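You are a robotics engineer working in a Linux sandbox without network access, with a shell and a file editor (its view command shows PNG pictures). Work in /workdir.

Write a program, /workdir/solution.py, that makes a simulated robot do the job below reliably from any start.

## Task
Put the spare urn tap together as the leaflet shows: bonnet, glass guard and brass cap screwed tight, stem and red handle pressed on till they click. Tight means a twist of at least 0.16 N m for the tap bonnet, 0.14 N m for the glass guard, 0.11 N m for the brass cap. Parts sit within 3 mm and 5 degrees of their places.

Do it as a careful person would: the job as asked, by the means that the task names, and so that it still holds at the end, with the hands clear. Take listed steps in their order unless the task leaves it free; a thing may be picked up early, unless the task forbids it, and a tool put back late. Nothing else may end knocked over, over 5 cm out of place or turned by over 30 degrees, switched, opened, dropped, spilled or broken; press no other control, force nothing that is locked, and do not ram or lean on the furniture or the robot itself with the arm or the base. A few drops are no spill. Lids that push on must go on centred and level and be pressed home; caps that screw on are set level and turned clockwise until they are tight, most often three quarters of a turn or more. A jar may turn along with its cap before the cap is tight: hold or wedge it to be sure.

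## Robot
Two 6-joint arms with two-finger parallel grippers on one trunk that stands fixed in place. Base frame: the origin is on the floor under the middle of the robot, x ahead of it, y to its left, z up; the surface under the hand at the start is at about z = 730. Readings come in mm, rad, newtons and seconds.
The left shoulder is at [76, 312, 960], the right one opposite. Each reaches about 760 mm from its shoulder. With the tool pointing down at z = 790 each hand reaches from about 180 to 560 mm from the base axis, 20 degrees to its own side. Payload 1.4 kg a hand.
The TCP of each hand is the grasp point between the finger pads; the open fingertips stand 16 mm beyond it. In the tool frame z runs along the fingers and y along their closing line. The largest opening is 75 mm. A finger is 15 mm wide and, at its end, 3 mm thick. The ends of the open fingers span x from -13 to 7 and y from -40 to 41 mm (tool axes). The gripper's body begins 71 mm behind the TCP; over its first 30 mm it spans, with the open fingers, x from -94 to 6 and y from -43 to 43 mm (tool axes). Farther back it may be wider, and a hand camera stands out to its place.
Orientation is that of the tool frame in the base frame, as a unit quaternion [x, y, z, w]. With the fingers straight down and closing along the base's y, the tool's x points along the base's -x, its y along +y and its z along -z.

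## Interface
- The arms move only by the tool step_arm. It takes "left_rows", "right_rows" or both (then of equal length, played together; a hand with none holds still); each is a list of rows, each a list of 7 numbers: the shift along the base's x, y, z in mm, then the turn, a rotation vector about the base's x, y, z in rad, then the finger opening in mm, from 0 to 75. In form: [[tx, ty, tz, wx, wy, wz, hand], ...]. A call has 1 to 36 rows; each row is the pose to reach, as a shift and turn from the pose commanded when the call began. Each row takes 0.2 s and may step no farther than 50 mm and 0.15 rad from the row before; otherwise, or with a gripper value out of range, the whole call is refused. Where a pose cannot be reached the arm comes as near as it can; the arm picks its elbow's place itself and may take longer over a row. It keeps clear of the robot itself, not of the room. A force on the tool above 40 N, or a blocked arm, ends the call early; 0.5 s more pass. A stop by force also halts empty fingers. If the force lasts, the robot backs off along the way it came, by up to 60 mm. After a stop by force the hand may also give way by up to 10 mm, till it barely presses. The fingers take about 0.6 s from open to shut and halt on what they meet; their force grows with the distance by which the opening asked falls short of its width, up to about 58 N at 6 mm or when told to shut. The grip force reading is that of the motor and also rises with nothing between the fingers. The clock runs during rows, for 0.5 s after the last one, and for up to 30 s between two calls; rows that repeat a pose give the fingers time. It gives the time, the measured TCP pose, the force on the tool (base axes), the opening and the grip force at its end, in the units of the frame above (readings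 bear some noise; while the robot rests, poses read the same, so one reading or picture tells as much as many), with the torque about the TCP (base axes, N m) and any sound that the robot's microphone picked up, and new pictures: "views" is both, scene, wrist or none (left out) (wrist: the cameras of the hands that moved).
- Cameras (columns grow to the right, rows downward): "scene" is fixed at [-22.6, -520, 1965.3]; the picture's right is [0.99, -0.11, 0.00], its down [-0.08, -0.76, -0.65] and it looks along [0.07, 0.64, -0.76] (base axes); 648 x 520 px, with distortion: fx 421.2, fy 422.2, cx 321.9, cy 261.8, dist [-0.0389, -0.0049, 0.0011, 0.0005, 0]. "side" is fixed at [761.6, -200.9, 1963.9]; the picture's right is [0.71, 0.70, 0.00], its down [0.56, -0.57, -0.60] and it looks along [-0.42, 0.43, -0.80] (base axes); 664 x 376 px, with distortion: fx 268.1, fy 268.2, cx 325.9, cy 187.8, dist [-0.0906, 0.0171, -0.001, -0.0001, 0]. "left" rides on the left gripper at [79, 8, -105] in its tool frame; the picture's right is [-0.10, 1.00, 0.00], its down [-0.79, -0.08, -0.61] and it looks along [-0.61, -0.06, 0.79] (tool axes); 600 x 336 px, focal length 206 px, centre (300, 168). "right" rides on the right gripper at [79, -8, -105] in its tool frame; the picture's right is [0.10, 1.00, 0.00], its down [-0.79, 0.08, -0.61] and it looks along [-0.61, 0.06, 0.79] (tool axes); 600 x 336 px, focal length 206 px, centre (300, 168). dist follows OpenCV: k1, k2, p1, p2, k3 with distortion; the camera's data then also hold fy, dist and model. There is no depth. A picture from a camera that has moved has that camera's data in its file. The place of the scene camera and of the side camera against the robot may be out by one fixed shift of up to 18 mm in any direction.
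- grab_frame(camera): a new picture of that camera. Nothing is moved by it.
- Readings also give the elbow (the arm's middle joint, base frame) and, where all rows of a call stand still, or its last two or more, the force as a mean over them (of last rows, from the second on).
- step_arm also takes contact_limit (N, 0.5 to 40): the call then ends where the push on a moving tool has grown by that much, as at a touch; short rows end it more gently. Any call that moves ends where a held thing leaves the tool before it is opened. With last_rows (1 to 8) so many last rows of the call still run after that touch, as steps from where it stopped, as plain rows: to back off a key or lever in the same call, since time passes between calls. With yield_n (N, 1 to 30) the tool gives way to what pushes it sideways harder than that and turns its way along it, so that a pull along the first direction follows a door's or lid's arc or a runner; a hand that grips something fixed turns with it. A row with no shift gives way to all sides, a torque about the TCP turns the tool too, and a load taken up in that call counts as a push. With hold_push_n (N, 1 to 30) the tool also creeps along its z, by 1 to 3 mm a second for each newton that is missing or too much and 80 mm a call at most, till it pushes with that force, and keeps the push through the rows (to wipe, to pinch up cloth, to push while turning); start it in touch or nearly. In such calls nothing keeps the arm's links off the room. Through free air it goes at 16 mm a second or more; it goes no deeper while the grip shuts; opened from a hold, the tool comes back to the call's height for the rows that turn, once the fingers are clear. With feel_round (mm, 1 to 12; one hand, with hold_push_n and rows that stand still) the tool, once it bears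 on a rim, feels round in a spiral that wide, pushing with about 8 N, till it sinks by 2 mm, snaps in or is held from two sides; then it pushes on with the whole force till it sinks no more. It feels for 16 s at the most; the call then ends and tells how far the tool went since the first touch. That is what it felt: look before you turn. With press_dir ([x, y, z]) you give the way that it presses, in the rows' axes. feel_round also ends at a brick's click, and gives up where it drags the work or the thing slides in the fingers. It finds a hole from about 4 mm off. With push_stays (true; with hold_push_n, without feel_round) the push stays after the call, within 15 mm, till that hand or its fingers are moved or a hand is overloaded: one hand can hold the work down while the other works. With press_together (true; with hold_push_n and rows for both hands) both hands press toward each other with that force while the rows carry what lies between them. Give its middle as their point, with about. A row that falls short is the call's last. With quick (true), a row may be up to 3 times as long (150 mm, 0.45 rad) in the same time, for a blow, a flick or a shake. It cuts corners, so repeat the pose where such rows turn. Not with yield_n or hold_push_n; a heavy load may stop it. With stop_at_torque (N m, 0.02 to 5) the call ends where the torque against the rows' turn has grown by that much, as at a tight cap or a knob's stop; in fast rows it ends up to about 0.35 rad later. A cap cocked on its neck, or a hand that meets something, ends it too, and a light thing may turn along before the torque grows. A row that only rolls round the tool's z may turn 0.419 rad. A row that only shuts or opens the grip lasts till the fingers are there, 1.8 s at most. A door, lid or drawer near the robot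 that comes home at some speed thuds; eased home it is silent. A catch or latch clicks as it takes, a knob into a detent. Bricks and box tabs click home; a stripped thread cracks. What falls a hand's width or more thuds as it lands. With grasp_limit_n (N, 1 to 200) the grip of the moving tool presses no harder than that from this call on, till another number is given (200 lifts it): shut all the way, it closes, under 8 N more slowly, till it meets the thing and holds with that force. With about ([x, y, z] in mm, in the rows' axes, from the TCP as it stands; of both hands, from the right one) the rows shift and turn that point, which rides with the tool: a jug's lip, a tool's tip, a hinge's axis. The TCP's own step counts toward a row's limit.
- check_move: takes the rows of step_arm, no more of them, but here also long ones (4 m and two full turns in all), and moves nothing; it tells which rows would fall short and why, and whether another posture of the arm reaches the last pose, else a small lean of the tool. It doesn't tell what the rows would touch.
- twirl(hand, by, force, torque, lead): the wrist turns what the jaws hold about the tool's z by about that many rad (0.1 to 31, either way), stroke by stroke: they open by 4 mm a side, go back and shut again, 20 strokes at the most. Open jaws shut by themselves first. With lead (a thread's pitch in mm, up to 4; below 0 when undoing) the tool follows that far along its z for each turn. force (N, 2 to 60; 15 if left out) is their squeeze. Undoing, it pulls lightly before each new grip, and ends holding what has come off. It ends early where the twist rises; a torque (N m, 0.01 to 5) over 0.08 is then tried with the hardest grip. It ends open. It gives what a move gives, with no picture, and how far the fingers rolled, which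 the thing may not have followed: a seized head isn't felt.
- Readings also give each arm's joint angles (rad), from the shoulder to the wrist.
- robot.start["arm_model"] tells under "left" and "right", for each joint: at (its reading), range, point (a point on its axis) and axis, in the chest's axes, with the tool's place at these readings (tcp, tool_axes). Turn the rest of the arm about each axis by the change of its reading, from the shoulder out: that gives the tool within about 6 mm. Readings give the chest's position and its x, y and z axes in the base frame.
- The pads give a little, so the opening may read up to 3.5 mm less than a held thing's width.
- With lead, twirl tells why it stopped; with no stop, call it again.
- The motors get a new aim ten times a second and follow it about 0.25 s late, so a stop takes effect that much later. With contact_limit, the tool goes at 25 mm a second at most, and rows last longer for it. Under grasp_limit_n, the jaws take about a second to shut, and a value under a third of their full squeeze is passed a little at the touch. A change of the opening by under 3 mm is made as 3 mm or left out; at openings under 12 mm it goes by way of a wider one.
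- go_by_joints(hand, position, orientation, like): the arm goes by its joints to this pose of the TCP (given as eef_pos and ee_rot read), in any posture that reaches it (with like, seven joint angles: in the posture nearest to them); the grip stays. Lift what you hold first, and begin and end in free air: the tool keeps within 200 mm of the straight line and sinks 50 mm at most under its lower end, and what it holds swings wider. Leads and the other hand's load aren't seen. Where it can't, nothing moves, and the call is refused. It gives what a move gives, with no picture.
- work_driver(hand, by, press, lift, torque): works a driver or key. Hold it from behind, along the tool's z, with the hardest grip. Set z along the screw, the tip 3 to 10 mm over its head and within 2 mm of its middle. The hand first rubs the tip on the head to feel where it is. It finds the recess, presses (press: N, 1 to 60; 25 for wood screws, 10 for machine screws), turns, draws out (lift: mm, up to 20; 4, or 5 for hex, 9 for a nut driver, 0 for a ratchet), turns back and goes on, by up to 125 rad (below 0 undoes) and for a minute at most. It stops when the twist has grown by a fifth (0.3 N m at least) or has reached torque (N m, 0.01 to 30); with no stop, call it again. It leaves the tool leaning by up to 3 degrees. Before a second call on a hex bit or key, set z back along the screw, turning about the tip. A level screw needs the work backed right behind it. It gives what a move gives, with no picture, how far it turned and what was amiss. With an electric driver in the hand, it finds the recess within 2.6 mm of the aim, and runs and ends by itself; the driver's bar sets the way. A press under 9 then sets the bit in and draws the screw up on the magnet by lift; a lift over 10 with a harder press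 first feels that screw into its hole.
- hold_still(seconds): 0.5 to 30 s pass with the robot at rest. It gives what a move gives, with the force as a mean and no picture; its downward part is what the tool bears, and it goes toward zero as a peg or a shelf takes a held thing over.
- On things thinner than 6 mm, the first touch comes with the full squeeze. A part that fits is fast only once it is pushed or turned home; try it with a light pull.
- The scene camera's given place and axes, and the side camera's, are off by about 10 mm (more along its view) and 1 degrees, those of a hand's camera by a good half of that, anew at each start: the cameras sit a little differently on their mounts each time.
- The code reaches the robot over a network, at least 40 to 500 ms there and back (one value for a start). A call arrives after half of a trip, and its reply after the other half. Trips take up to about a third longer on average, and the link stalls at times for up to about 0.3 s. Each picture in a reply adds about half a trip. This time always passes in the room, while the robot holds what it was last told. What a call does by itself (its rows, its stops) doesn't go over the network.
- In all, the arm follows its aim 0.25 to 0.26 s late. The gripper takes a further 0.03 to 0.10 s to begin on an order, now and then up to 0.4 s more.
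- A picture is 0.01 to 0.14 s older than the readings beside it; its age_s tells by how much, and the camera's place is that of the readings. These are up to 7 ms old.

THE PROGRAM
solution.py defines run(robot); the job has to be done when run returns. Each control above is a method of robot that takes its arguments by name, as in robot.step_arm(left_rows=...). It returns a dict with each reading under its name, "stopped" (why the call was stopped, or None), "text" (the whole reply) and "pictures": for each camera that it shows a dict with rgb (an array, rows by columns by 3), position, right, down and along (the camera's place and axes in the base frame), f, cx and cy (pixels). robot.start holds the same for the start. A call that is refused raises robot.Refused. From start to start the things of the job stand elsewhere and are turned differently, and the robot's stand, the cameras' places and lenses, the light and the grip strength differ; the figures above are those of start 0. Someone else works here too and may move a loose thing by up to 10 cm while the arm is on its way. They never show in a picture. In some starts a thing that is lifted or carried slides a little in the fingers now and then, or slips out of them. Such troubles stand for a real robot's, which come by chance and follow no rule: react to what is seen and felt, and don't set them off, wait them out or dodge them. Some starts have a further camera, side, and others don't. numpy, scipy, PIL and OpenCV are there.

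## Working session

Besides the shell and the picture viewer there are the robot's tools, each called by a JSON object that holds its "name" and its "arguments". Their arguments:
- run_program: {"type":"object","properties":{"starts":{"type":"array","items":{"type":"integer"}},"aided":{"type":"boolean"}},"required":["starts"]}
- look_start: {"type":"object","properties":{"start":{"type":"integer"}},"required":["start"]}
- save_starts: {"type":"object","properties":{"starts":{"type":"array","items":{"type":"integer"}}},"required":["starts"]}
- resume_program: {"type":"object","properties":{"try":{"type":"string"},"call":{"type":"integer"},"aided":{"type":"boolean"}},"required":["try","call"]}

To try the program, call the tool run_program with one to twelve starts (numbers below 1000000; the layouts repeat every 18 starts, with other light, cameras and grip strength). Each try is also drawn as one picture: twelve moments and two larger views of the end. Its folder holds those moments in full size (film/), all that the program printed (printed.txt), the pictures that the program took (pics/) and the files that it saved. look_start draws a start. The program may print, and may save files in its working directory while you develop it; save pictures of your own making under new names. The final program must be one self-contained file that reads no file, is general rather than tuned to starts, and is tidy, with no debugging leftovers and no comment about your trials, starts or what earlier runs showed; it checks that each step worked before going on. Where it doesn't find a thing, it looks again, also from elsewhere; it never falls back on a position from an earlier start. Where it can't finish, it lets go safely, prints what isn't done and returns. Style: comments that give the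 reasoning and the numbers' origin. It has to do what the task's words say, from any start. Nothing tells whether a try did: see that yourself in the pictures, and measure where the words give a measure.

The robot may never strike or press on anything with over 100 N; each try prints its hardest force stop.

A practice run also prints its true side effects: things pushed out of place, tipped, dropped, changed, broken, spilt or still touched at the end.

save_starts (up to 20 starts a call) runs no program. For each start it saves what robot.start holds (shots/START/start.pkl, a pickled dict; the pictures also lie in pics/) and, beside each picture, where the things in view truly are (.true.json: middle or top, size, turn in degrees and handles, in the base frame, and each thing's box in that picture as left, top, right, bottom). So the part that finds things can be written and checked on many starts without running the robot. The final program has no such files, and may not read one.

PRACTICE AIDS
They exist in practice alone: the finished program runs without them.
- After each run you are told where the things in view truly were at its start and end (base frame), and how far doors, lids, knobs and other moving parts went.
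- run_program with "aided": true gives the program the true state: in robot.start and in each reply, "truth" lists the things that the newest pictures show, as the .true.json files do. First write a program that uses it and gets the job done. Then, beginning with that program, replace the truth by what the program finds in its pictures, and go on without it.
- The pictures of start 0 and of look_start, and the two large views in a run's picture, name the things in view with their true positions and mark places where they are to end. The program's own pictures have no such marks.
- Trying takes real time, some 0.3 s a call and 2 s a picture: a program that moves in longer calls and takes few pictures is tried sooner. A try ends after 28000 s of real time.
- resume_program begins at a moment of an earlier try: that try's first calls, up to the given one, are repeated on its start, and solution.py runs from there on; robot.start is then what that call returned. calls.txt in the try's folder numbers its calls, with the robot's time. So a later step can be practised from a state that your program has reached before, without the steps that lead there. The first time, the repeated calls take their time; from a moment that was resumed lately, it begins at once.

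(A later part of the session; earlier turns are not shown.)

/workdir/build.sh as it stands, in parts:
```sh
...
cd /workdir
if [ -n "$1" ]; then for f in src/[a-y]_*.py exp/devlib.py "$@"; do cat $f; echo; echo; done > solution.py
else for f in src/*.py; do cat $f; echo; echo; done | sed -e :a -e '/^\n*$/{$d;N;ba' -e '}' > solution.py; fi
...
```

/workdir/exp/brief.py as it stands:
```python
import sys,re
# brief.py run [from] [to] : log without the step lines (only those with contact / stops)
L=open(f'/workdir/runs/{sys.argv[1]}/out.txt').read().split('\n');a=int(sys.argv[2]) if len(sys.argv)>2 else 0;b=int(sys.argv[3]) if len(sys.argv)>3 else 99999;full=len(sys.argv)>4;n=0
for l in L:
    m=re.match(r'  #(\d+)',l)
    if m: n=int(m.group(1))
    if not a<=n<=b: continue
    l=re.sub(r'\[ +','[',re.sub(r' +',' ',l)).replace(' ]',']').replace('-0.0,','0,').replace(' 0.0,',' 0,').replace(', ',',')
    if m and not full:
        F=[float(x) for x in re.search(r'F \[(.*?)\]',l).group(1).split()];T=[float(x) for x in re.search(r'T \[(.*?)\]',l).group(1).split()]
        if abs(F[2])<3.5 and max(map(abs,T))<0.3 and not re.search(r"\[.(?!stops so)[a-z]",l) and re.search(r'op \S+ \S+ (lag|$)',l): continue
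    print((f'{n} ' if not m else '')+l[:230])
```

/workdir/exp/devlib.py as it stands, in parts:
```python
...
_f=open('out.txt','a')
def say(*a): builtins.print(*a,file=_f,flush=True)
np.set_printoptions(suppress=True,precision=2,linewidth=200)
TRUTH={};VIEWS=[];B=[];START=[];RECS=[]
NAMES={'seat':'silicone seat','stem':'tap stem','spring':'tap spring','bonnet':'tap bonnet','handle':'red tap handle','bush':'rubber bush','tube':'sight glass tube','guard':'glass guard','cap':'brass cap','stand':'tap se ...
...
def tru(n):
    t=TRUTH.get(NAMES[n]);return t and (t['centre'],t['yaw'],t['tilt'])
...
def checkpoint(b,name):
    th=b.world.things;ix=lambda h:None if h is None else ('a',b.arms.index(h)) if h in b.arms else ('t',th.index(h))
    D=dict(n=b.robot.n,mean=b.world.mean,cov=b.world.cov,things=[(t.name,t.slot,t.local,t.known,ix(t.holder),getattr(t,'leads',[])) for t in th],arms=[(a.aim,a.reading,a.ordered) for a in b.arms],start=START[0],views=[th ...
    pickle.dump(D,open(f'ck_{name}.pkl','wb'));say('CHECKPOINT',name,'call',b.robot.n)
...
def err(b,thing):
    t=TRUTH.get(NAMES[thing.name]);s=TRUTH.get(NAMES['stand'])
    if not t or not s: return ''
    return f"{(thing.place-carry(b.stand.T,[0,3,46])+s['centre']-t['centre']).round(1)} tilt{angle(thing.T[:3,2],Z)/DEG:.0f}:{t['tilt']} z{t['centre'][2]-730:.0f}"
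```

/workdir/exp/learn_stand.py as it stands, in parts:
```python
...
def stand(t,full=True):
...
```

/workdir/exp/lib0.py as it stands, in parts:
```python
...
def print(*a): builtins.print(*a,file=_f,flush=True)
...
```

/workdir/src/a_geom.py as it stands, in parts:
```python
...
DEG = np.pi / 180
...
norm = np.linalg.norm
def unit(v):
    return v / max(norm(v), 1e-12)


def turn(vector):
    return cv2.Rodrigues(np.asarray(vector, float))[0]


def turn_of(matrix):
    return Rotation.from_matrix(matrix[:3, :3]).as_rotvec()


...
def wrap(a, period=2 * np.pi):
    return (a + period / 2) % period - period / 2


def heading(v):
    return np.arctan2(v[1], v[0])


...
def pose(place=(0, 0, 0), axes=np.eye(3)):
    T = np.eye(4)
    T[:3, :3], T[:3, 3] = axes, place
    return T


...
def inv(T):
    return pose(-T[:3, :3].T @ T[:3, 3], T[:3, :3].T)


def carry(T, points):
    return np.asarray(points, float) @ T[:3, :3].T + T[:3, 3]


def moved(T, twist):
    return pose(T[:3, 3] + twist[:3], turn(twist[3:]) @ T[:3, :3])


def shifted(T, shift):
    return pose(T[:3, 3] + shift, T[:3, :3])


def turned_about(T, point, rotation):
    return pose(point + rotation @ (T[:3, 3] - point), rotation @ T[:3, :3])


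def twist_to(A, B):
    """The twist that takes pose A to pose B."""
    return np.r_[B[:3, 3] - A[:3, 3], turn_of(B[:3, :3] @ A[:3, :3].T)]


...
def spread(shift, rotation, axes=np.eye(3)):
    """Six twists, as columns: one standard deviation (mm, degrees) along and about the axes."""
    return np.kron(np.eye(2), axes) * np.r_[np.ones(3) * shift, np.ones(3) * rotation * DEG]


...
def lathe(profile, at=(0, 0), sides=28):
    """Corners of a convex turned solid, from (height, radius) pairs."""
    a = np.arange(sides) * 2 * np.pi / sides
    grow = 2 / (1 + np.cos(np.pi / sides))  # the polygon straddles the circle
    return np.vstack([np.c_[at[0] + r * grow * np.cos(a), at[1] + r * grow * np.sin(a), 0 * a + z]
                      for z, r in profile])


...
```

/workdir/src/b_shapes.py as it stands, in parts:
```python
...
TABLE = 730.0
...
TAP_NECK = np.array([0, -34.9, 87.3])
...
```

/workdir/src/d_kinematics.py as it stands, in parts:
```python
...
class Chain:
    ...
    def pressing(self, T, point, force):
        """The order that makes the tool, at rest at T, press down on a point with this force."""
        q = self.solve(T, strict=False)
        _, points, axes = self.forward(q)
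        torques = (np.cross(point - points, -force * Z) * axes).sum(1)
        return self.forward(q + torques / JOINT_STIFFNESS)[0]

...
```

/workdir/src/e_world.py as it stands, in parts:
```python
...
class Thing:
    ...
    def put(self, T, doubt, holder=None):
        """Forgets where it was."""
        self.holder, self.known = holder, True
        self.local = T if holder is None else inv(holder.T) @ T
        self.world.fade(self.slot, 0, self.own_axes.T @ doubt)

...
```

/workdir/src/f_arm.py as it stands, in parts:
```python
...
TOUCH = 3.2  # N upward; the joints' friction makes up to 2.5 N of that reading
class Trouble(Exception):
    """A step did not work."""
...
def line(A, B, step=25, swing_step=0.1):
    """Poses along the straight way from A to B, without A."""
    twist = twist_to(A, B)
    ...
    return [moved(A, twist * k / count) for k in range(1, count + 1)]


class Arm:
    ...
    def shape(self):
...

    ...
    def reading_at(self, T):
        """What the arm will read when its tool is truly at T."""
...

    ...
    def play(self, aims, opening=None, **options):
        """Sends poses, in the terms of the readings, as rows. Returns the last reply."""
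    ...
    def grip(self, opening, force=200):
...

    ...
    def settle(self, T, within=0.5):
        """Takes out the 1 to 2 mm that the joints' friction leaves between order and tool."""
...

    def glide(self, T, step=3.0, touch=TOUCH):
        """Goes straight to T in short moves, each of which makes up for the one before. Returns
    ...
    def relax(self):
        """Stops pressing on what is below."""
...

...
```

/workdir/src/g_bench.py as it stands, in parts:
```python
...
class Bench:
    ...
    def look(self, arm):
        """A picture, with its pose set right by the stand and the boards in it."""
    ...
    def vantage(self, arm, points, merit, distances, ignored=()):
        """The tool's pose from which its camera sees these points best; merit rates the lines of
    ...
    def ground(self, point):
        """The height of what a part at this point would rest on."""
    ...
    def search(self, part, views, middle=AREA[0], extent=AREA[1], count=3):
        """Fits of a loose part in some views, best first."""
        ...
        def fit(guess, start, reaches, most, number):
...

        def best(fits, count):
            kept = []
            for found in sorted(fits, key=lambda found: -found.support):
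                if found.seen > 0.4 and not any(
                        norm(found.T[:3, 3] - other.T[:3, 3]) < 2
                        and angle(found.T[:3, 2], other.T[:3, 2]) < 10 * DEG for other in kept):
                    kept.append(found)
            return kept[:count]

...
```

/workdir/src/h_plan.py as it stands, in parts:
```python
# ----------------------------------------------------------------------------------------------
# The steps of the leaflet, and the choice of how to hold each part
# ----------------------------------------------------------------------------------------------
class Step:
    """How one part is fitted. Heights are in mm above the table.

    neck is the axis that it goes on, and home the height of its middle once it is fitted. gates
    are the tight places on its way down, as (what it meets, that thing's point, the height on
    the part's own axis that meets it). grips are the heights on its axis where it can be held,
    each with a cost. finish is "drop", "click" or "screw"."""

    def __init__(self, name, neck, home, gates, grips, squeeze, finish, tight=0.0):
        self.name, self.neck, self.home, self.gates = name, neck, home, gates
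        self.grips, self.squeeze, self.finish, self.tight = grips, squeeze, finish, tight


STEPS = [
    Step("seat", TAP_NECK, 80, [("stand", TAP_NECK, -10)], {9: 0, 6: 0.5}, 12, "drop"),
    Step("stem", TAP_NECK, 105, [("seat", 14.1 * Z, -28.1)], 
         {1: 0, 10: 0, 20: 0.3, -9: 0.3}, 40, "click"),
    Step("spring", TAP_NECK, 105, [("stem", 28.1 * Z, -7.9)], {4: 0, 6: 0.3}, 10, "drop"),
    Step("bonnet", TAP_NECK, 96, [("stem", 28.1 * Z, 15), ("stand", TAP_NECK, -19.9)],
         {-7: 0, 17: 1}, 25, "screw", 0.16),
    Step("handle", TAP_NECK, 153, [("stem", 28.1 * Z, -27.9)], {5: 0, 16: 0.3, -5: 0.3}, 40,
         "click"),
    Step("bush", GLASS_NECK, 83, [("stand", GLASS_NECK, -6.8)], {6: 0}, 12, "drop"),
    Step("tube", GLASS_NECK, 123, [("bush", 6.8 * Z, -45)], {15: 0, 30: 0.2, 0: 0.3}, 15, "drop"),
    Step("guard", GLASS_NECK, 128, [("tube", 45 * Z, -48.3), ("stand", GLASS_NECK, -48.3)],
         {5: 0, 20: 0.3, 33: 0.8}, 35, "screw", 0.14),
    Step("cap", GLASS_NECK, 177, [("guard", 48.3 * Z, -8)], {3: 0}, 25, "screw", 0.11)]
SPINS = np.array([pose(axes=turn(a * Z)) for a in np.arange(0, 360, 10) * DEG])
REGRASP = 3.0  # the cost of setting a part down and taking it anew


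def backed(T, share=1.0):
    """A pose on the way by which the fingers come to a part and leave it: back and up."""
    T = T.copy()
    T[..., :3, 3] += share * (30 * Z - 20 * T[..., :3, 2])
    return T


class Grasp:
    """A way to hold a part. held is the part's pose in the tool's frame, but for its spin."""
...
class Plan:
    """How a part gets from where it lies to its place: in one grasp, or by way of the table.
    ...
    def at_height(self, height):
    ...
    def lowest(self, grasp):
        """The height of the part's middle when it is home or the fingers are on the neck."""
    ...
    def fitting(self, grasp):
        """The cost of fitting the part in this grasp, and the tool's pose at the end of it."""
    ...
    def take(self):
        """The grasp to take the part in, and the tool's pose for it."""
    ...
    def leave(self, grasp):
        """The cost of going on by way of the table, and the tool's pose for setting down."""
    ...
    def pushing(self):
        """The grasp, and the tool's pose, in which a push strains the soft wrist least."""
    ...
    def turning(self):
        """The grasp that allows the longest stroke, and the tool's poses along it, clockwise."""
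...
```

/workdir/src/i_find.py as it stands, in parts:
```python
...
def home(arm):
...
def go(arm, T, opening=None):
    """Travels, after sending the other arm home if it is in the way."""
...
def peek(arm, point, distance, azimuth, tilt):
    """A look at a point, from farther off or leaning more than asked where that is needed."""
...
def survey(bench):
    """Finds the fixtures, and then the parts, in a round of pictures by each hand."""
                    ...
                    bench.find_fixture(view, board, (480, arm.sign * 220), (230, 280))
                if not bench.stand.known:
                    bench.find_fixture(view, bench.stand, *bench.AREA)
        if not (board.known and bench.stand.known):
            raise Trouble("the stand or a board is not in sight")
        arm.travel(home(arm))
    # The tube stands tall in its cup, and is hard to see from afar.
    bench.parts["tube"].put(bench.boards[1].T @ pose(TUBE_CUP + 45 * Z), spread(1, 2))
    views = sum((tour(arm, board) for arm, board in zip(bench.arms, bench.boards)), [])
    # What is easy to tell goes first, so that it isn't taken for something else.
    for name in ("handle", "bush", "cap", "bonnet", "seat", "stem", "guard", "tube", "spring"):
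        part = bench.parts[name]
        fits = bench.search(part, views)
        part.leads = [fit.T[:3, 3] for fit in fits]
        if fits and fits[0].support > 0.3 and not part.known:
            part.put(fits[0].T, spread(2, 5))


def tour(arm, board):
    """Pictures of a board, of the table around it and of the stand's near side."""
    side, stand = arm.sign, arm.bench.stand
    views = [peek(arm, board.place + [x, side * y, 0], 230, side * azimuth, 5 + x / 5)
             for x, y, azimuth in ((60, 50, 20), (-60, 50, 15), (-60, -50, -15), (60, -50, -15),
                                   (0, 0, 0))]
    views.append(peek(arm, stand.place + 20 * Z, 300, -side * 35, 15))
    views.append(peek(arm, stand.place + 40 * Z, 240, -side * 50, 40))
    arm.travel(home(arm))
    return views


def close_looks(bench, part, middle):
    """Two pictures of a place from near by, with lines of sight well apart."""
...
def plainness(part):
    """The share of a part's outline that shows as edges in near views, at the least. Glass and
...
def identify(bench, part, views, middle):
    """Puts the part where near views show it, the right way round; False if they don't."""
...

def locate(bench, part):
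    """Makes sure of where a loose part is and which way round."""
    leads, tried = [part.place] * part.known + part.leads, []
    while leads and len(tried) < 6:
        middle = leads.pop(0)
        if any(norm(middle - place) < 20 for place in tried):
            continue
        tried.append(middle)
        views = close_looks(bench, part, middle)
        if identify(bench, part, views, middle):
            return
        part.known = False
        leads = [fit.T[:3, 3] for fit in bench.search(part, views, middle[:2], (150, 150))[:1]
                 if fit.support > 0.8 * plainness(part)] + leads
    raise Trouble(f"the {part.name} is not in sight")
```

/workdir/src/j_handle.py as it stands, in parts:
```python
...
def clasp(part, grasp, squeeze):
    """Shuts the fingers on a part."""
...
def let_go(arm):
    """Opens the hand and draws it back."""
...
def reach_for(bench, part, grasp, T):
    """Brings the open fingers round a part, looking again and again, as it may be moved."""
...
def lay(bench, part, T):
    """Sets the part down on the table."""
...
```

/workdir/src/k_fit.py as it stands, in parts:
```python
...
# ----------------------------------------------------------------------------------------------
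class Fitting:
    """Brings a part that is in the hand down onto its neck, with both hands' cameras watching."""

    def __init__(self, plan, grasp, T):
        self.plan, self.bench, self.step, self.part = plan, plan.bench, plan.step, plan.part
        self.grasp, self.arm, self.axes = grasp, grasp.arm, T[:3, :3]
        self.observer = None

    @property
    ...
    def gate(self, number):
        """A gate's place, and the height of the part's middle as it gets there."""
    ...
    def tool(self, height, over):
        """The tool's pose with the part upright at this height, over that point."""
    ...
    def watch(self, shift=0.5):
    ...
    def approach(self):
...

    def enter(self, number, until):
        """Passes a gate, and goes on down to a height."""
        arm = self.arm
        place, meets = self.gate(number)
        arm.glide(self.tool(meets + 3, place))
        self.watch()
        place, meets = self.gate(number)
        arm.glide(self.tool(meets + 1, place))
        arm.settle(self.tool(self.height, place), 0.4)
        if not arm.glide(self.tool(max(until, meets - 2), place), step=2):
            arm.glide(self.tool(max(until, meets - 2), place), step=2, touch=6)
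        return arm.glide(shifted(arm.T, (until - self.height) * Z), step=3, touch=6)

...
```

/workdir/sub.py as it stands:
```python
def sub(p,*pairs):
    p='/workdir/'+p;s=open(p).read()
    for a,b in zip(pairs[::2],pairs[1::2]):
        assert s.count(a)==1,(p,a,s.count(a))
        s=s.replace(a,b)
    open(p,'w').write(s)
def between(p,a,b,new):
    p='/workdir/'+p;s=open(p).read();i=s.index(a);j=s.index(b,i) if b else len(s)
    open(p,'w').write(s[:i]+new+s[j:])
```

View /tmp/a.png

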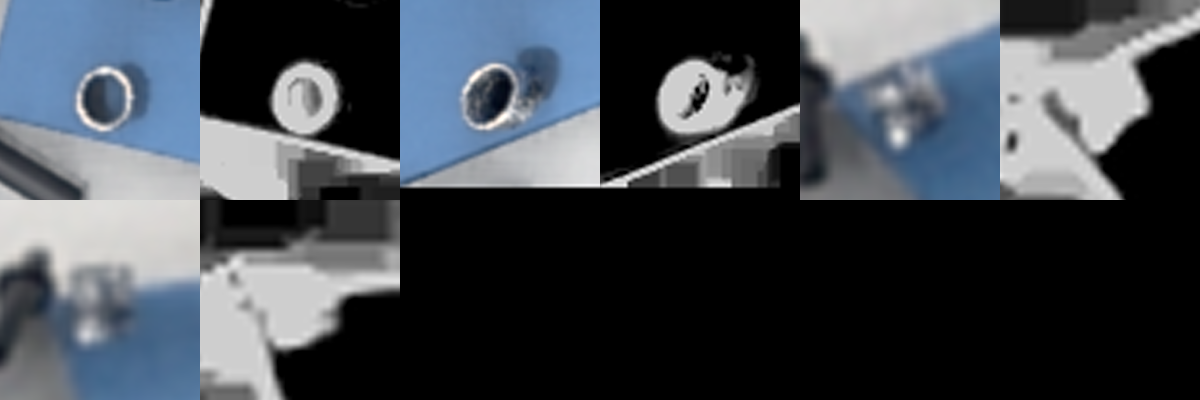

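```bash
cd /workdir && python3 - <<'E'
from sub import *
sub('src/g_bench.py','''                if found.seen > 0.4 and not any(''','''                if found.seen > 0.4 and rests(found.T) and not any(''',
'''        def best(fits, count):''','''        def rests(T):
            low = carry(T, part.shape.hull)[:, 2].min()
            return TABLE - 4 < low < self.ground(T[:3, 3]) + 12

        def best(fits, count):''')
between('src/i_find.py','    views = sum((tour','def tour(','''    views = sum((tour(arm, board) for arm, board in zip(bench.arms, bench.boards)), [])
    # What is easy to tell goes first, so that it isn't taken for something else.
    for name in ("handle", "bush", "cap", "bonnet", "seat", "stem", "guard", "tube", "spring"):
        part = bench.parts[name]
        fits = scan(bench, part, views)
        part.leads = [fit.T[:3, 3] for fit in fits]
        if fits and fits[0].support > 0.3 and not part.known:
            part.put(fits[0].T, spread(2, 5))


def scan(bench, part, views):
    """Fits of a part anywhere on the table. Much looks like chrome, so more spots are tried."""
    return bench.search(part, views, count=7 if part.shape.materials == ["chrome"] else 3)


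''')
between('src/i_find.py','def locate(',None,'''def follow(bench, part, leads):
    """Looks closely at one place after another, and around each, till the part is found."""
    tried = []
    while leads and len(tried) < 5:
        middle = leads.pop(0)
        if any(norm(middle - place) < 20 for place in tried):
            continue
        tried.append(middle)
        views = close_looks(bench, part, middle)
        if identify(bench, part, views, middle):
            return True
        part.known = False
        leads = [fit.T[:3, 3] for fit in bench.search(part, views, middle[:2], (150, 150), 5)[:1]
                 if fit.support > 0.7 * plainness(part)] + leads
    return False


def locate(bench, part):
    """Makes sure of where a loose part is and which way round; if need be, by a new search of
    each half of the table."""
    leads, part.leads = [part.place] * part.known + part.leads, []
    if follow(bench, part, leads):
        return
    last = leads[0][1] if leads else part.place[1]
    for arm, board in sorted(zip(bench.arms, bench.boards), key=lambda pair: -pair[0].sign * last):
        views = tour(arm, board) + [
            peek(arm, (x, arm.sign * y, TABLE), 250, arm.sign * azimuth, tilt)
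            for x, y, azimuth, tilt in ((560, 420, 10, 10), (330, 380, 0, 0), (320, 200, -25, 0),
                                        (340, 20, -50, 0), (630, 60, -25, 25))]
        if follow(bench, part, [fit.T[:3, 3] for fit in scan(bench, part, views)]):
            return
    raise Trouble(f"the {part.name} is not in sight")
''')
sub('src/i_find.py','''    leads, part.leads = [part.place] * part.known + part.leads, []
    if follow(bench, part, leads):
        return
    last = leads[0][1] if leads else part.place[1]
''','''    leads, part.leads = [part.place] * part.known + part.leads, []
    last = leads[0][1] if leads else 0
    if follow(bench, part, leads):
        return
''')
sub('src/h_plan.py','Step("bonnet", TAP_NECK, 96,','Step("bonnet", TAP_NECK, 98,','[("seat", 14.1 * Z, -28.1)], \n','[("seat", 14.1 * Z, -28.1)],\n')
between('src/k_fit.py','    def enter(self',None,'''    def descend(self, place, meets, until):
        """Goes down through a gate, at first only till a light touch, which gives the part time
        to slide into the chamfer. Returns whether it got to the height asked for."""
        arm = self.arm
        arm.glide(self.tool(meets + 1, place))
        arm.settle(self.tool(self.height, place), 0.4)
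        through = self.tool(max(until, meets - 2), place)
        return (arm.glide(through, step=2) or arm.glide(through, step=2, touch=6)) and arm.glide(
            shifted(arm.T, (until - self.height) * Z), step=3, touch=6)

    def enter(self, number, until):
        """Passes a gate. If the part comes to stand on its rim, it is lifted and tried a little
        beside: first along the own camera's line of sight, where its place is least sure."""
        arm = self.arm
        for along, across in PECKS:
            place, meets = self.gate(number)
            arm.glide(self.tool(meets + 3, place), touch=np.inf if self.height < meets else TOUCH)
            self.watch()
            place, meets = self.gate(number)
            sight = unit((place - arm.camera.place) * [1, 1, 0])
            self.descend(place + along * sight + across * np.cross(Z, sight), meets, until)
            arm.relax()
            self.watch()
            if self.height < meets - 2:
                return
        raise Trouble(f"the {self.part.name} does not go into its place")

    def release(self):
        """Lets go; the part is then upright on its neck, and only its height is unsure."""
        bench, part = self.bench, self.part
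        spin = pose(axes=turn(heading(inv(bench.stand.T)[:3, :3] @ part.T[:3, 0]) * Z))
        part.put(self.plan.at_height(self.height) @ spin, spread([0.3, 0.3, 2], 1), bench.stand)
        let_go(self.arm)

    def run(self):
        self.approach()
        gates = range(len(self.step.gates))
        ends = [self.gate(number)[1] + 4 for number in gates[1:]] + [
            self.plan.lowest(self.grasp) - 2 * (self.step.finish != "drop")]
        for number, until in zip(gates, ends):
            self.enter(number, until)
        self.release()
''')
sub('src/k_fit.py','class Fitting:','''PECKS = [(0, 0), (0, 0), (1.3, 0), (-1.3, 0), (0, 1.2), (0, -1.2), (2.6, 0), (-2.6, 0)]  # mm


class Fitting:''')
open('/workdir/src/l_finish.py','w').write('''# ----------------------------------------------------------------------------------------------
# Pressing and screwing a part home, and checking it
# ----------------------------------------------------------------------------------------------
PITCH = 2.0  # mm that the threads lead in a turn


def gauge(plan):
    """How far above its home a part on its neck is seen to be; None if it isn't seen there."""
    bench, part, step = plan.bench, plan.part, plan.step
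    top = max(part.place[2] - bench.stand.place[2], step.home) + 4
    heights = np.arange(step.home, top, 4)
    spin = pose(axes=turn(heading(part.local[:3, 0]) * Z))
    points = carry(plan.at_height(step.home), lathe([(part.shape.corners[:, 2].max(), 8)], sides=8))

    def seen(arm):
        part.put(plan.at_height(heights.mean()) @ spin, spread([0.3, 0.3, 3 + len(heights)], 1),
                 bench.stand)
        return bench.sight(bench.look(arm), part, 0.7 * plainness(part),
                           [plan.at_height(height) @ spin for height in heights]).good

    arms = sorted(bench.arms, key=lambda arm: norm(arm.camera.place - part.place))
    for arm in arms:
        if norm(arm.camera.place - part.place) < 240 and seen(arm):
            return part.place[2] - bench.stand.place[2] - step.home
    for arm in arms:
        T = bench.vantage(arm, points, lambda sights: np.exp(-((sights[:, 2] + 0.55) / 0.3) ** 2),
                          (150, 180, 220, 280), bench.parts.values())
        if T is not None:
            go(arm, T)
            if seen(arm):
                return part.place[2] - bench.stand.place[2] - step.home
    return None


def regrip(plan, grasp, T, squeeze):
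    """Takes hold of a part that is on its neck, with the other arm out of the way."""
    other = plan.bench.other(grasp.arm)
    if norm(other.place - home(other)[:3, 3]) > 30:
        other.travel(home(other))
    reach_for(plan.bench, plan.part, grasp, T)
    clasp(plan.part, grasp, squeeze)


def press(plan):
    """Presses harder and harder, straight down, till the part is heard to snap on."""
    bench, part = plan.bench, plan.part
    grasp, T = plan.pushing()
    regrip(plan, grasp, T, 200)
    arm, snaps = grasp.arm, bench.snaps
    rest, point = arm.aim, arm.reading[:3, 3] + part.place - arm.place
    for force in range(5, 60, 4):
        reply = arm.play(line(arm.aim, arm.chain.pressing(rest, point, force), 5, 0.03))
        if bench.snaps > snaps or reply["stopped"] or arm.force[2] > 35:  # the arm stops at 40 N
            break
    if not reply["stopped"]:
        arm.play(line(arm.aim, rest, 8, 0.05))
    let_go(arm)
    if bench.snaps == snaps:
        raise Trouble(f"the {part.name} did not click")


def screw(plan):
    """Turns the part clockwise, stroke by stroke, till it is tight.

    The hand leans, so it goes round the part's axis on a cone. The grip is light enough to slip
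    at about 0.6 N m, before the stand would turn along."""
    bench, part, step = plan.bench, plan.part, plan.step
    grasp, tools = plan.turning()
    regrip(plan, grasp, tools[0], step.squeeze)
    arm, stroke = grasp.arm, 10 * (len(tools) - 1)
    first, lead = arm.T, twist_to(arm.reading_at(arm.T), arm.aim)
    axis, travel = part.place, max(0, part.place[2] - bench.stand.place[2] - step.home)
    turned = 0

    def orders(angles, push):
        """The orders for these angles (degrees) from the stroke's start, pressing with push."""
        sunk = min(travel, PITCH * turned / 360) * Z
        poses = [shifted(turned_about(first, axis, turn(-a * DEG * Z)), -sunk) for a in angles]
        aims = [moved(arm.reading_at(T), lead) for T in poses]
        return [arm.chain.pressing(aim, aim[:3, 3] + axis - T[:3, 3], push)
                for aim, T in zip(aims, poses)]

    def angle_now():
        return -turn_of(arm.T[:3, :3] @ first[:3, :3].T)[2] / DEG

    def twist():
        """The torque on the hand about the part's axis; the wrist's friction adds up to 0.15."""
        return arm.torque[2] + np.cross(arm.place - axis, arm.force)[2] / 1000

    while turned < 360 * (travel / PITCH + 2):
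        arm.play(orders([0], 5))
        stopped = arm.play(orders(range(5, stroke + 1, 5), 5), stop_at_torque=0.25)["stopped"]
        at = angle_now()
        turned += at
        if stopped:  # it is tight if it resists for some degrees more
            twists = []
            for more in (3, 6, 9):
                arm.play(line(arm.aim, orders([at + more], 3)[0], 10, 0.05))
                twists.append(twist())
            if np.median(twists) > step.tight + 0.17:
                arm.play(orders([angle_now()], 0))
                return let_go(arm)
        at = angle_now()
        arm.play(line(arm.aim, orders([at], 0)[0], 10, 0.05))
        arm.grip(grasp.opening)
        arm.play(orders(np.linspace(at, 0, int(abs(at) / 6) + 2)[1:], 0))
        clasp(part, grasp, step.squeeze)
    let_go(arm)
    raise Trouble(f"the {part.name} does not get tight")
''')
open('/workdir/src/m_job.py','w').write('''# ----------------------------------------------------------------------------------------------
# The job
# ----------------------------------------------------------------------------------------------
def bring(bench, step):
    """Takes the part, and either fits it or lays it where it can be taken in a better way."""
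    part = bench.parts[step.name]
    if part.holder is None:
        locate(bench, part)
    plan = Plan(bench, step)
    if part.holder is None:
        take(bench, part, *plan.take(), step.squeeze)
    grasp = Grasp(part.holder, part.local, part.holder.opening + 1)
    (fit_cost, fit_pose), (lay_cost, lay_pose) = plan.fitting(grasp), plan.leave(grasp)
    if fit_cost < lay_cost + 1:
        Fitting(plan, grasp, fit_pose).run()
    elif lay_pose is not None:
        lay(bench, part, lay_pose)
    else:
        raise Trouble(f"the {part.name} can be neither fitted nor laid down")


def finish(bench, step):
    """Brings a part that is on its neck home, and checks that it is."""
    plan = Plan(bench, step)
    high = gauge(plan)
    if high is not None and step.finish != "drop":
        (press if step.finish == "click" else screw)(plan)
        high = gauge(plan)
    if high is None:
        plan.part.leads = [plan.part.place * [1, 1, 0] + (TABLE + 20) * Z]
        plan.part.holder, plan.part.known = None, False
        raise Trouble(f"the {step.name} is not on its neck")
    if abs(high) > 2.5:
        raise Trouble(f"the {step.name} sits {high:.0f} mm off its place")


def assemble(bench, step):
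    part, setbacks = bench.parts[step.name], 0
    for _ in range(14):
        try:
            if part.holder is bench.stand:
                return finish(bench, step)
            bring(bench, step)
        except Trouble as trouble:
            print(f"Setback: {trouble}.")
            setbacks += 1
            if setbacks > 6:
                raise
    raise Trouble(f"the {step.name} could not be brought to its place")
''')
sub('exp/devlib.py',"def say(*a)","def print(*a): say('TROUBLE',*a)\ndef say(*a)")
E
cat >> exp/devlib.py <<'E'
def al(g): return f'{g.arm.side[0]} a{np.arctan2(-g.held[0,2],-g.held[2,2])/DEG:.0f} {g.held[:3,3].round(0)} w{g.width:.0f}'
def wrapm(cls,name,after):
    o=getattr(cls,name)
    def f(self,*a,**k): r=o(self,*a,**k);after(self,r,*a);return r
    setattr(cls,name,f)
def wrapf(name,after):
    o=globals()[name]
    def f(*a,**k): r=o(*a,**k);after(r,*a);return r
    globals()[name]=f
def tz(n):
    t=tru(n);s=TRUTH.get(NAMES['stand'])
    if not t: return ''
    c,sn=np.cos(s['yaw']*DEG),np.sin(s['yaw']*DEG);d=np.array(t[0])-s['centre'];nk=next(x for x in STEPS if x.name==n).neck
    return f"true({c*d[0]+sn*d[1]:.0f},{-sn*d[0]+c*d[1]+3-nk[1]:.0f},z{t[0][2]-730:.0f} yaw{wrap((t[1]-s['yaw'])*DEG)/DEG:.0f} tilt{t[2]})"
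def ev(*a): say('EV',f'#{B[0].robot.n}',*a)
wrapm(Plan,'take',lambda s,r:ev('take',al(r[0]),f'cost{s.cost:.1f}'))
wrapm(Plan,'pushing',lambda s,r:ev('pushing',al(r[0])))
wrapm(Plan,'turning',lambda s,r:ev('turning',al(r[0]),len(r[1])))
wrapm(Fitting,'descend',lambda s,r,place,meets,until:ev('descend',r,f'h{s.height:.1f} gate{meets:.1f} until{until:.1f} F{s.arm.force[2]:.1f}'))
wrapm(Fitting,'enter',lambda s,r,n,u:ev('entered',f'h{s.height:.1f}',tz(s.step.name)))
wrapm(Fitting,'post_observer',lambda s,r,p:ev('observer',s.observer and round(norm(s.observer.camera.place-p)),al(s.grasp)))
wrapm(Fitting,'release',lambda s,r:checkpoint(s.bench,s.step.name+'_on'))
wrapf('locate',lambda r,b,p:ev('located',p.place.round(0),err(b,p)))
wrapf('lay',lambda r,b,p,T:ev('laid'))
wrapf('gauge',lambda r,pl:ev('gauge',r and round(r,1),tz(pl.step.name)))
wrapf('press',lambda r,pl:ev('pressed'))
wrapf('screw',lambda r,pl:ev('screwed'))
def job(b,steps):
    for st in steps:
        say('EV =====',st.name);assemble(b,st);checkpoint(b,st.name)
    say('EV ALL DONE')
E
cat > exp/ev.sh <<'E'
#!/bin/bash
# ev.sh RUNPREFIX [pattern] [exclude] : event lines of all starts of a run
for d in /workdir/runs/$1*; do echo "## $(basename $d)"; grep -a "${2:-^EV\|^TROUBLE\|Trouble:\|Error\|^real}" $d/out.txt | grep -av "${3:-XXX}" | sed 's/^EV //; s/  */ /g; s/\[ /[/g; s/\. / /g; s/\.\]/]/g; s/TROUBLE Setback:/!!/' | cut -c1-120 | uniq -c | sed 's/^ *1 //'; done
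E
cat > exp/e10.py <<'E'
def main(robot):
    b=Bench(robot);survey(b);say([(n,err(b,p) if p.known else None) for n,p in b.parts.items()])
    checkpoint(b,'survey')
    job(b,STEPS[5:] if b.stand.place[1]>33 else STEPS)
E
./build.sh exp/e10.py
```

```text
(no output)
```

{"name": "run_program", "arguments": {"starts": [0,3,8,10], "aided": true}}

```text
start 0: the program ran to its end; ended at 646 s after 377 calls; force stops 0; side effects: none; picture: runs/016_start0/film.png
truly, at the start (base frame, mm): tap service stand middle [517.0, 15.0, 776.0], turned 4.0 degrees; silicone seat middle [557.0, 214.0, 752.0], turned 139.0 degrees; tap spring middle [608.0, 313.0, 746.0], turned 50.0 degrees; rubber bush middle [430.0, -136.0, 745.0], turned 41.0 degrees; sight glass tube middle [473.0, -240.0, 783.0], turned -90.0 degrees; tap stem middle [427.0, 319.0, 745.0], turned 25.0 degrees; tap bonnet middle [407.0, 168.0, 754.0], turned 125.0 degrees; red tap handle middle [570.0, 156.0, 741.0], turned -134.0 degrees; glass guard middle [557.0, -122.0, 750.0], turned -45.0 degrees; brass cap middle [516.0, -221.0, 746.0], turned 33.0 degrees
truly, at the end (base frame, mm): tap service stand middle [517.0, 15.0, 776.0], turned 4.0 degrees; silicone seat middle [519.0, -24.0, 810.0], turned 128.0 degrees; tap spring middle [608.0, 313.0, 746.0], turned 51.0 degrees; rubber bush middle [430.0, -136.0, 745.0], turned 41.0 degrees; sight glass tube middle [473.0, -240.0, 783.0], turned -90.0 degrees; tap stem middle [519.0, -24.0, 835.0], turned 128.0 degrees; tap bonnet middle [407.0, 168.0, 754.0], turned 123.0 degrees; red tap handle middle [570.0, 156.0, 741.0], turned -134.0 degrees; glass guard middle [557.0, -122.0, 750.0], turned -45.0 degrees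; brass cap middle [516.0, -221.0, 746.0], turned 33.0 degrees; second tap parts board middle [518.0, -200.0, 744.0], turned -90.0 degrees; first tap parts board middle [518.0, 249.0, 740.0], turned -89.0 degrees
=o(*a,**k);after(r,*a);return r
                     ~^^^^^^^^
  File "solution.py", line 1961, in press
    raise Trouble(f"the {part.name} did not click")
<run_path>.Trouble: the stem did not click

start 3: the program ran to its end; ended at 173 s after 104 calls; force stops 0; side effects: none; picture: runs/016_start3/film.png
truly, at the start (base frame, mm): tap service stand middle [511.0, 105.0, 776.0], turned 24.0 degrees; silicone seat middle [559.0, 245.0, 752.0], turned -73.0 degrees; rubber bush middle [523.0, -130.0, 745.0], turned -70.0 degrees; sight glass tube middle [523.0, -190.0, 783.0], turned -90.0 degrees; tap stem middle [532.0, 347.0, 745.0], turned -157.0 degrees; tap bonnet middle [661.0, 279.0, 758.0], turned 31.0 degrees; red tap handle middle [481.0, 352.0, 745.0], turned 123.0 degrees; glass guard middle [666.0, -88.0, 750.0], turned 154.0 degrees; brass cap middle [616.0, -196.0, 746.0], turned -145.0 degrees; first tap parts board middle [568.0, 300.0, 740.0], turned -90.0 degrees
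truly, at the end (base frame, mm): tap service stand middle [511.0, 105.0, 776.0], turned 24.0 degrees; silicone seat middle [559.0, 245.0, 752.0], turned -73.0 degrees; tap spring middle [581.0, 342.0, 746.0], turned 141.0 degrees; rubber bush middle [504.0, 120.0, 821.0], turned -44.0 degrees; sight glass tube middle [523.0, -190.0, 783.0], turned -90.0 degrees; tap stem middle [532.0, 347.0, 745.0], turned -157.0 degrees; tap bonnet middle [661.0, 279.0, 758.0], turned 31.0 degrees; red tap handle middle [481.0, 352.0, 745.0], turned 123.0 degrees; glass guard middle [664.0, -86.0, 750.0], turned 153.0 degrees; brass cap middle [616.0, -196.0, 746.0], turned -145.0 degrees; first tap parts board middle [568.0, 300.0, 740.0], turned -90.0 degrees; second tap parts board middle [568.0, -150.0, 744.0], turned -90.0 degrees; tap leaflet middle [852.0, 378.0, 863.0], turned -81.0 degrees
e
    return finish(bench, step)
  File "solution.py", line 2047, in finish
    raise Trouble(f"the {step.name} sits {high:.0f} mm off its place")
<run_path>.Trouble: the bush sits 7 mm off its place

start 8: the program ran to its end; ended at 263 s after 151 calls; force stops 0; side effects: tap guard on the floor; picture: runs/016_start8/film.png
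truly, at the start (base frame, mm): tap service stand middle [516.0, 39.0, 776.0], turned -2.0 degrees; silicone seat middle [491.0, 360.0, 741.0], turned -179.0 degrees; tap spring middle [427.0, 298.0, 746.0], turned 77.0 degrees; rubber bush middle [473.0, -137.0, 745.0], turned 77.0 degrees; sight glass tube middle [473.0, -240.0, 783.0], turned -90.0 degrees; tap stem middle [411.0, 328.0, 737.0], turned -45.0 degrees; tap bonnet middle [577.0, 327.0, 758.0], turned 84.0 degrees; red tap handle middle [481.0, 256.0, 745.0], turned 38.0 degrees; glass guard middle [607.0, -267.0, 751.0], turned -42.0 degrees; brass cap middle [561.0, -191.0, 746.0], turned -78.0 degrees; second tap parts board middle [518.0, -200.0, 744.0], turned -90.0 degrees; first tap parts board middle [518.0, 250.0, 740.0], turned -90.0 degrees
truly, at the end (base frame, mm): tap service stand middle [516.0, 39.0, 776.0], turned -2.0 degrees; silicone seat middle [491.0, 360.0, 741.0], turned -179.0 degrees; tap spring middle [427.0, 298.0, 746.0], turned 77.0 degrees; rubber bush middle [517.0, 55.0, 821.0], turned 92.0 degrees; sight glass tube middle [473.0, -240.0, 783.0], turned -90.0 degrees; tap stem middle [411.0, 328.0, 737.0], turned -45.0 degrees; tap bonnet middle [577.0, 327.0, 758.0], turned 84.0 degrees; red tap handle middle [481.0, 256.0, 745.0], turned 38.0 degrees; glass guard middle [594.0, -1235.0, 14.0], turned -2.0 degrees; brass cap middle [561.0, -191.0, 746.0], turned -78.0 degrees; first tap parts board middle [518.0, 250.0, 740.0], turned -90.0 degrees; second tap parts board middle [518.0, -200.0, 744.0], turned -90.0 degrees; tap leaflet middle [818.0, 359.0, 863.0], turned -94.0 degrees
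e
    return finish(bench, step)
  File "solution.py", line 2047, in finish
    raise Trouble(f"the {step.name} sits {high:.0f} mm off its place")
<run_path>.Trouble: the bush sits 6 mm off its place

start 10: the program ran to its end; ended at 970 s after 816 calls; force stops 4, the hardest at 42 N; side effects: none; picture: runs/016_start10/film.png
truly, at the start (base frame, mm): tap service stand middle [537.0, 27.0, 776.0], turned 32.0 degrees; silicone seat middle [500.0, 183.0, 752.0], turned -45.0 degrees; tap spring middle [574.0, 300.0, 746.0], turned 26.0 degrees; rubber bush middle [543.0, -289.0, 741.0], turned 6.0 degrees; sight glass tube middle [529.0, -240.0, 783.0], turned -90.0 degrees; tap stem middle [672.0, 289.0, 743.0], turned -15.0 degrees; tap bonnet middle [635.0, 246.0, 758.0], turned -180.0 degrees; red tap handle middle [549.0, 187.0, 745.0], turned 30.0 degrees; glass guard middle [533.0, -172.0, 752.0], turned -27.0 degrees; brass cap middle [487.0, -271.0, 746.0], turned 154.0 degrees; first tap parts board middle [568.0, 250.0, 740.0], turned -90.0 degrees
truly, at the end (base frame, mm): tap service stand middle [537.0, 27.0, 776.0], turned 32.0 degrees; rubber bush middle [543.0, -289.0, 741.0], turned 6.0 degrees; sight glass tube middle [529.0, -240.0, 783.0], turned -90.0 degrees; tap bonnet middle [558.0, -6.0, 828.0], turned 155.0 degrees; red tap handle middle [558.0, -6.0, 877.0], turned 34.0 degrees; glass guard middle [533.0, -172.0, 752.0], turned -27.0 degrees; brass cap middle [487.0, -271.0, 746.0], turned 154.0 degrees; second tap parts board middle [574.0, -200.0, 744.0], turned -90.0 degrees; first tap parts board middle [569.0, 250.0, 740.0], turned -90.0 degrees
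(*a,**k);after(r,*a);return r
                     ~^^^^^^^^
  File "solution.py", line 1961, in press
    raise Trouble(f"the {part.name} did not click")
<run_path>.Trouble: the handle did not click
```

```bash
cd /workdir && exp/ev.sh 016 | grep -v "descend True\|observer" | awk '!(/gauge|sits/ && ++c[$2 $3 $4]>2)' | cut -c1-100; grep -a "heard" runs/016*/out.txt | sed 's/  */ /g' | cut -c1-60,120-260
```

```text
## 016_start0
===== seat
#53 located [558 216 752] [-0.5 1.7 -0 ] tilt0:0 z22
#53 take l a30 [3 0 16] w21 cost3.0
#103 entered h91.2 true(0,-0,z92 yaw130 tilt1)
#106 gauge -1.2 true(0,-0,z80 yaw131 tilt0)
===== stem
#110 located [426 324 745] [-0.8 2.9 -0.3] tilt98:97 z15
#110 take l a82 [-1 0 11] w7 cost4.1
#166 entered h104.9 true(0,-1,z106 yaw133 tilt0)
#169 gauge 1.2 true(0,-1,z106 yaw133 tilt0)
#169 pushing r a22 [2 0 17] w7
#195 pressed
#196 gauge -3.1 true(-1,-1,z105 yaw132 tilt0)
!! the stem sits -3 mm off its place.
#197 gauge -3.3 true(-1,-1,z105 yaw132 tilt0)
#197 pushing r a22 [2 0 17] w7
!! the stem did not click.
#226 gauge -3.3 true(-1,-0,z105 yaw130 tilt0)
#226 pushing r a22 [2 0 17] w7
!! the stem did not click.
#258 gauge -2.1 true(0,-0,z105 yaw130 tilt0)
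#258 pushing r a22 [2 0 17] w7
!! the stem did not click.
#288 gauge -3.4 true(-1,-1,z105 yaw128 tilt0)
#288 pushing r a22 [2 0 17] w7
!! the stem did not click.
#318 gauge -2.0 true(-1,-1,z105 yaw127 tilt0)
#318 pushing r a22 [2 0 17] w7
!! the stem did not click.
#348 gauge -2.5 true(0,-0,z105 yaw126 tilt0)
#348 pushing r a22 [2 0 17] w7
!! the stem did not click.
<run_path>.Trouble: the stem did not click
real 595 cpu 103 MB 318
## 016_start10
===== seat
#52 located [500 184 752] [-1.2 2.4 -0.4] tilt0:0 z22
#52 take l a38 [4 0 15] w21 cost3.2
#96 descend False h95.3 gate97.3 until90.4 F6.4
#124 entered h90.1 true(1,-0,z92 yaw-67 tilt2)
#127 gauge -0.7 true(1,-0,z80 yaw-67 tilt0)
===== stem
#132 located [672 289 744] [-0.3 1.3 0.2] tilt110:110 z13
#132 take l a135 [-8 0 20] w15 cost8.7
#167 laid
#171 located [300 -174 737] [-2.1 -0.5 -0.5] tilt96:97 z7
#171 take r a60 [7 0 19] w7 cost2.6
#230 entered h105.0 true(0,-1,z106 yaw136 tilt0)
#233 gauge 0.6 true(1,-0,z106 yaw136 tilt0)
#233 pushing r a30 [4 0 17] w7
#260 pressed
#261 gauge -0.4 true(0,-1,z105 yaw136 tilt0)
===== spring
#265 located [576 301 746] [0.1 2.1 -1 ] tilt6:0 z16
#265 take l a38 [2 0 16] w13 cost1.8
#320 entered h105.5 true(1,-2,z106 yaw-30 tilt1)
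#323 gauge 0.4 true(1,-2,z105 yaw-30 tilt0)
===== bonnet
#328 located [636 247 758] [-0.5 1.9 -0.7] tilt1:0 z28
#328 take l a45 [-6 0 3] w35 cost1.3
#391 entered h111.1 true(-1,-1,z112 yaw123 tilt0)
#405 descend False h102.1 gate107.2 until96.0 F8.2
#411 entered h103.0 true(0,-1,z104 yaw123 tilt0)
#414 gauge 5.5 true(0,-1,z104 yaw121 tilt0)
#414 turning l a52 [-7 0 4] w35 12
#502 screwed
#503 gauge -0.6 true(0,-1,z98 yaw123 tilt0)
===== handle
#507 located [549 189 745] [-0.2 1.3 -0.9] tilt96:96 z15
#507 take l a105 [3 0 10] w17 cost7.7
#538 laid
#543 located [299 169 737] [-1.4 1.5 -0.6] tilt95:95 z7
#543 take l a60 [3 0 16] w17 cost3.1
#590 entered h149.6 true(0,0,z150 yaw3 tilt0)
#593 gauge -5.4 true(0,-1,z148 yaw4 tilt0)
#593 pushing l a38 [2 0 12] w17
#624 pressed
#625 gauge -6.6 true(1,-0,z147 yaw2 tilt0)
!! the handle sits -7 mm off its place.
#626 gauge -6.8 true(1,-0,z147 yaw2 tilt0)
#626 pushing l a38 [2 0 12] w17
!! the handle did not click.
#657 gauge -6.8 true(0,-1,z147 yaw2 tilt0)
#657 pushing l a38 [2 0 12] w17
!! the handle did not click.
#688 gauge -6.7 true(0,-1,z147 yaw3 tilt0)
#688 pushing l a38 [2 0 12] w17
!! the handle did not click.
#719 gauge -6.7 true(1,-0,z147 yaw4 tilt0)
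#719 pushing l a38 [2 0 12] w17
!! the handle did not click.
#751 gauge -6.9 true(0,-1,z147 yaw3 tilt0)
#751 pushing l a38 [2 0 12] w17
!! the handle did not click.
#782 gauge -6.1 true(0,-1,z147 yaw2 tilt0)
#782 pushing l a38 [2 0 12] w17
!! the handle did not click.
<run_path>.Trouble: the handle did not click
real 1054 cpu 108 MB 319
## 016_start3
===== bush
#52 located [524 -134 746] [-1 -1.8 0.4] tilt1:0 z15
#52 take r a38 [2 0 18] w20 cost3.4
#95 entered h94.4 true(-0,0,z95 yaw-68 tilt1)
#98 gauge 7.6 true(-0,0,z91 yaw-68 tilt0)
!! the bush sits 8 mm off its place.
#99 gauge 7.4 true(-0,0,z91 yaw-68 tilt0)
!! the bush sits 7 mm off its place.
#100 gauge 7.4 true(-0,0,z91 yaw-68 tilt0)
#101 gauge 7.3 true(-0,0,z91 yaw-68 tilt0)
#102 gauge 7.2 true(-0,0,z91 yaw-68 tilt0)
#103 gauge 6.9 true(-0,0,z91 yaw-68 tilt0)
#104 gauge 6.9 true(-0,0,z91 yaw-68 tilt0)
real 182 cpu 65 MB 321
## 016_start8
===== bush
#52 located [471 -141 746] [-2.3 -1.7 0.4] tilt1:0 z15
#52 take r a30 [2 0 19] w20 cost3.1
!! the fingers missed the bush.
#75 located [471 -141 745] [-1.8 -1.1 -0.3] tilt1:0 z15
#75 take r a30 [2 0 19] w20 cost3.1
!! the fingers missed the bush.
#96 located [471 -140 745] [-2.3 -1.5 -0.6] tilt1:0 z15
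#96 take r a30 [2 0 19] w20 cost3.1
#144 entered h94.3 true(0,-0,z95 yaw94 tilt1)
#147 gauge 7.4 true(0,-0,z91 yaw94 tilt0)
#148 gauge 6.9 true(0,-0,z91 yaw94 tilt0)
#149 gauge 6.7 true(0,-0,z91 yaw94 tilt0)
#150 gauge 6.8 true(0,-0,z91 yaw94 tilt0)
#151 gauge 6.4 true(0,-0,z91 yaw94 tilt0)
real 238 cpu 65 MB 318
runs/016_start0/out.txt: #192 t346 step r (2, [-4.9, -3.4, -.3 20.8] T [-0.01 -0.02 0. ] op 7.0 57.8 ['heard: snap'] lag [25.8 17.4 21.3 4.7 -6.5 0.3]
runs/016_start10/out.txt: #257 t328 step r (3, [-8.0, -4.7,  20.5] T [ 0.02 -0.03 0.02] op 7.0 54.6 ['heard: snap'] lag [ 40. 25.1 30.5 6.2 -10.5 -0.2]
runs/016_start10/out.txt: #621 t770 step l (3, [-7.3, 5.7, -8.4] T [-0.26 -0.21 -0.03] op 17.3 53.7 ['heard: snap'] lag [ 56.2 -42.7 40.7 -11.5 -14.4 -1.1]
runs/016_start8/out.txt: #71 t138 step r (14, [27.3, 7.7, 1.0.2 -0.3] T [0.02 0.06 0.04] op 23.6 0.0 ['heard: thud, thud'] lag [ 0.5 1.1 1. 0.1 -0.2 0.2]
```

```bash
cd /workdir && python3 exp/brief.py 016_start8 52 72 full | grep -v "^[0-9]* *sight" | cut -c1-200; grep -a TRUTH runs/016_start8/out.txt | head
```

```text
 #53 t115 step r (14,[-4.6,-2.7,-1.8,0.2,0,-1.3,27.6]) p [454.9 -138.4 812.7] F [3.3 2.1 -1.5] T [-0.01 0.05 0.02] op 28.1 0.1 lag [-1.6 0.1 -1.2 -0.3 0.6 0.4]
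 #55 t117 step r (3,[5.2,3.3,-26.4,0,0,0,27.6]) p [459.5 -135.3 787.8] F [-3.4 -0.7 1.] T [0. 0.03 0.01] op 28.1 0.0 lag [-2.2 -0.1 0.2 -0.3 0.5 0.2]
 #57 t118 step r (1,[1.3,0.3,-4.3,0,0,0,27.6]) p [462.4 -135.7 784.3] F [-2.4 -1.8 1.9] T [-0.02 0. 0.03] op 28.1 0.0 lag [-0.6 -0.7 1. -0.2 0.3 -0.]
 #58 t120 step r (2,[-0.3,0.9,-4.9,0,0,0,27.6]) p [462.4 -134.8 778.6] F [-1.9 -1.6 1.3] T [-0.01 0.06 -0.02] op 28.1 0.1 lag [-0.3 -0.7 0.2 -0.2 0.3 -0.1]
 #59 t121 step r (1,[1.0,0.3,-3.5,0,0,0,27.6]) p [463.3 -133.9 776.] F [-1.5 -0.1 2.3] T [0.01 0.06 0.02] op 28.1 0.0 lag [-0.4 -0.1 1.1 -0.2 0.3 -0.1]
 #60 t122 step r (2,[1.3,-0.3,-5.1,0,0,0,27.6]) p [465.1 -133.6 770.5] F [0.2 0.1 1.] T [-0.02 0.01 -0.03] op 28.1 0.0 lag [0.1 0.5 0.8 -0. -0.1 -0.1]
 #61 t123 step r (1,[-0.5,-0.7,0.5,0,0,0,27.6]) p [465.6 -133.7 770.8] F [-0.9 -0.8 0.1] T [0.02 -0.01 -0.01] op 28.1 0.0 lag [1.1 1.1 0.6 0.1 -0.2 -0.1]
 #62 t124 step r (1,[-1.0,-0.6,0.2,0,0,0,27.6]) p [464. -135.1 769.7] F [0.8 1.6 -0.2] T [-0.01 0.03 -0.02] op 28.1 0.0 lag [0.4 0.3 -0.7 0.1 -0.1 -0.2]
 #64 t125 step r (1,[1.2,-0.2,-2.1,0,0,0,27.6]) p [463.8 -135.2 767.8] F [-3.2 -0.9 1.4] T [0.03 0.02 -0.02] op 28.1 0.0 lag [-1. 0.4 -0.5 0.1 0.2 -0.1]
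 #65 t126 step r (1,[2.6,-0.2,-2.3,0,0,0,27.6]) p [466.4 -134.6 766.] F [-1. -0.2 1.4] T [-0.02 0.04 -0.03] op 28.1 0.0 lag [-1. 1.3 -0. 0.2 0.1 -0.1]
 #66 t127 step r (1,[0.0,-0.8,-0.4,0,0,0,27.6]) p [465.8 -135.7 765.7] F [1.5 0.9 0.3] T [-0.04 0.04 0.02] op 28.1 0.1 lag [-1.6 1. 0.1 0.3 0.1 -0.3]
 #67 t128 step r (1,[0.6,0.3,-0.2,0,0,0,27.6]) p [467. -134.9 766.5] F [-2.5 -0.8 1.5] T [0.01 -0.07 -0.01] op 28.1 0.2 lag [-1. 1.6 1. 0.2 -0. 0.]
 #68 t131 step r (1,[0.0,0,0,0,0,0,0.0]) {'grasp_limit_n': 12} p [467.4 -135.8 766.2] F [-0.5 0.2 2.9] T [-0.05 0.02 -0.03] op 14.4 11.5 lag [-0.6 0.7 0.7 0.1 -0.2 -0.1]
 #69 t132 step r (1,[0.0,0,0,0,0,0,23.4]) {'grasp_limit_n': 200} p [467.3 -135.6 766.2] F [-0.5 -0.1 1.7] T [0.02 0.01 0.] op 23.6 0.0 lag [-0.7 0.9 0.7 0.1 -0.2 -0.1]
69  TRUTH moved glass guard [607.0,-267.0,751.0] [602.0,-273.0,751.0] tilt 94
 #70 t134 step r (5,[-10.2,-2.9,48.1,0,0,0,23.4]) p [458.3 -138.3 812.4] F [2.1 0.8 -1.9] T [0.03 -0.04 0.] op 23.6 0.1 lag [0.5 1.1 -1.1 -0. -0.2 0.1]
70  TRUTH moved glass guard [602.0,-273.0,751.0] [524.0,-494.0,744.0] tilt 92
70 TROUBLE Setback: the fingers missed the bush.
 #71 t138 step r (14,[27.3,7.7,1.9,0.1,0.2,-1.3,23.4]) p [485.6 -130.6 816.5] F [0.6 -0.2 -0.3] T [0.02 0.06 0.04] op 23.6 0.0 ['heard: thud,thud'] lag [0.5 1.1 1. 0.1 -0.2 0.2]
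71  TRUTH moved glass guard [524.0,-494.0,744.0] [594.0,-1235.0,14.0] tilt 92
    TRUTH moved glass guard [607.0, -267.0, 751.0] [602.0, -273.0, 751.0] tilt 94
    TRUTH moved glass guard [602.0, -273.0, 751.0] [524.0, -494.0, 744.0] tilt 92
    TRUTH moved glass guard [524.0, -494.0, 744.0] [594.0, -1235.0, 14.0] tilt 92
```

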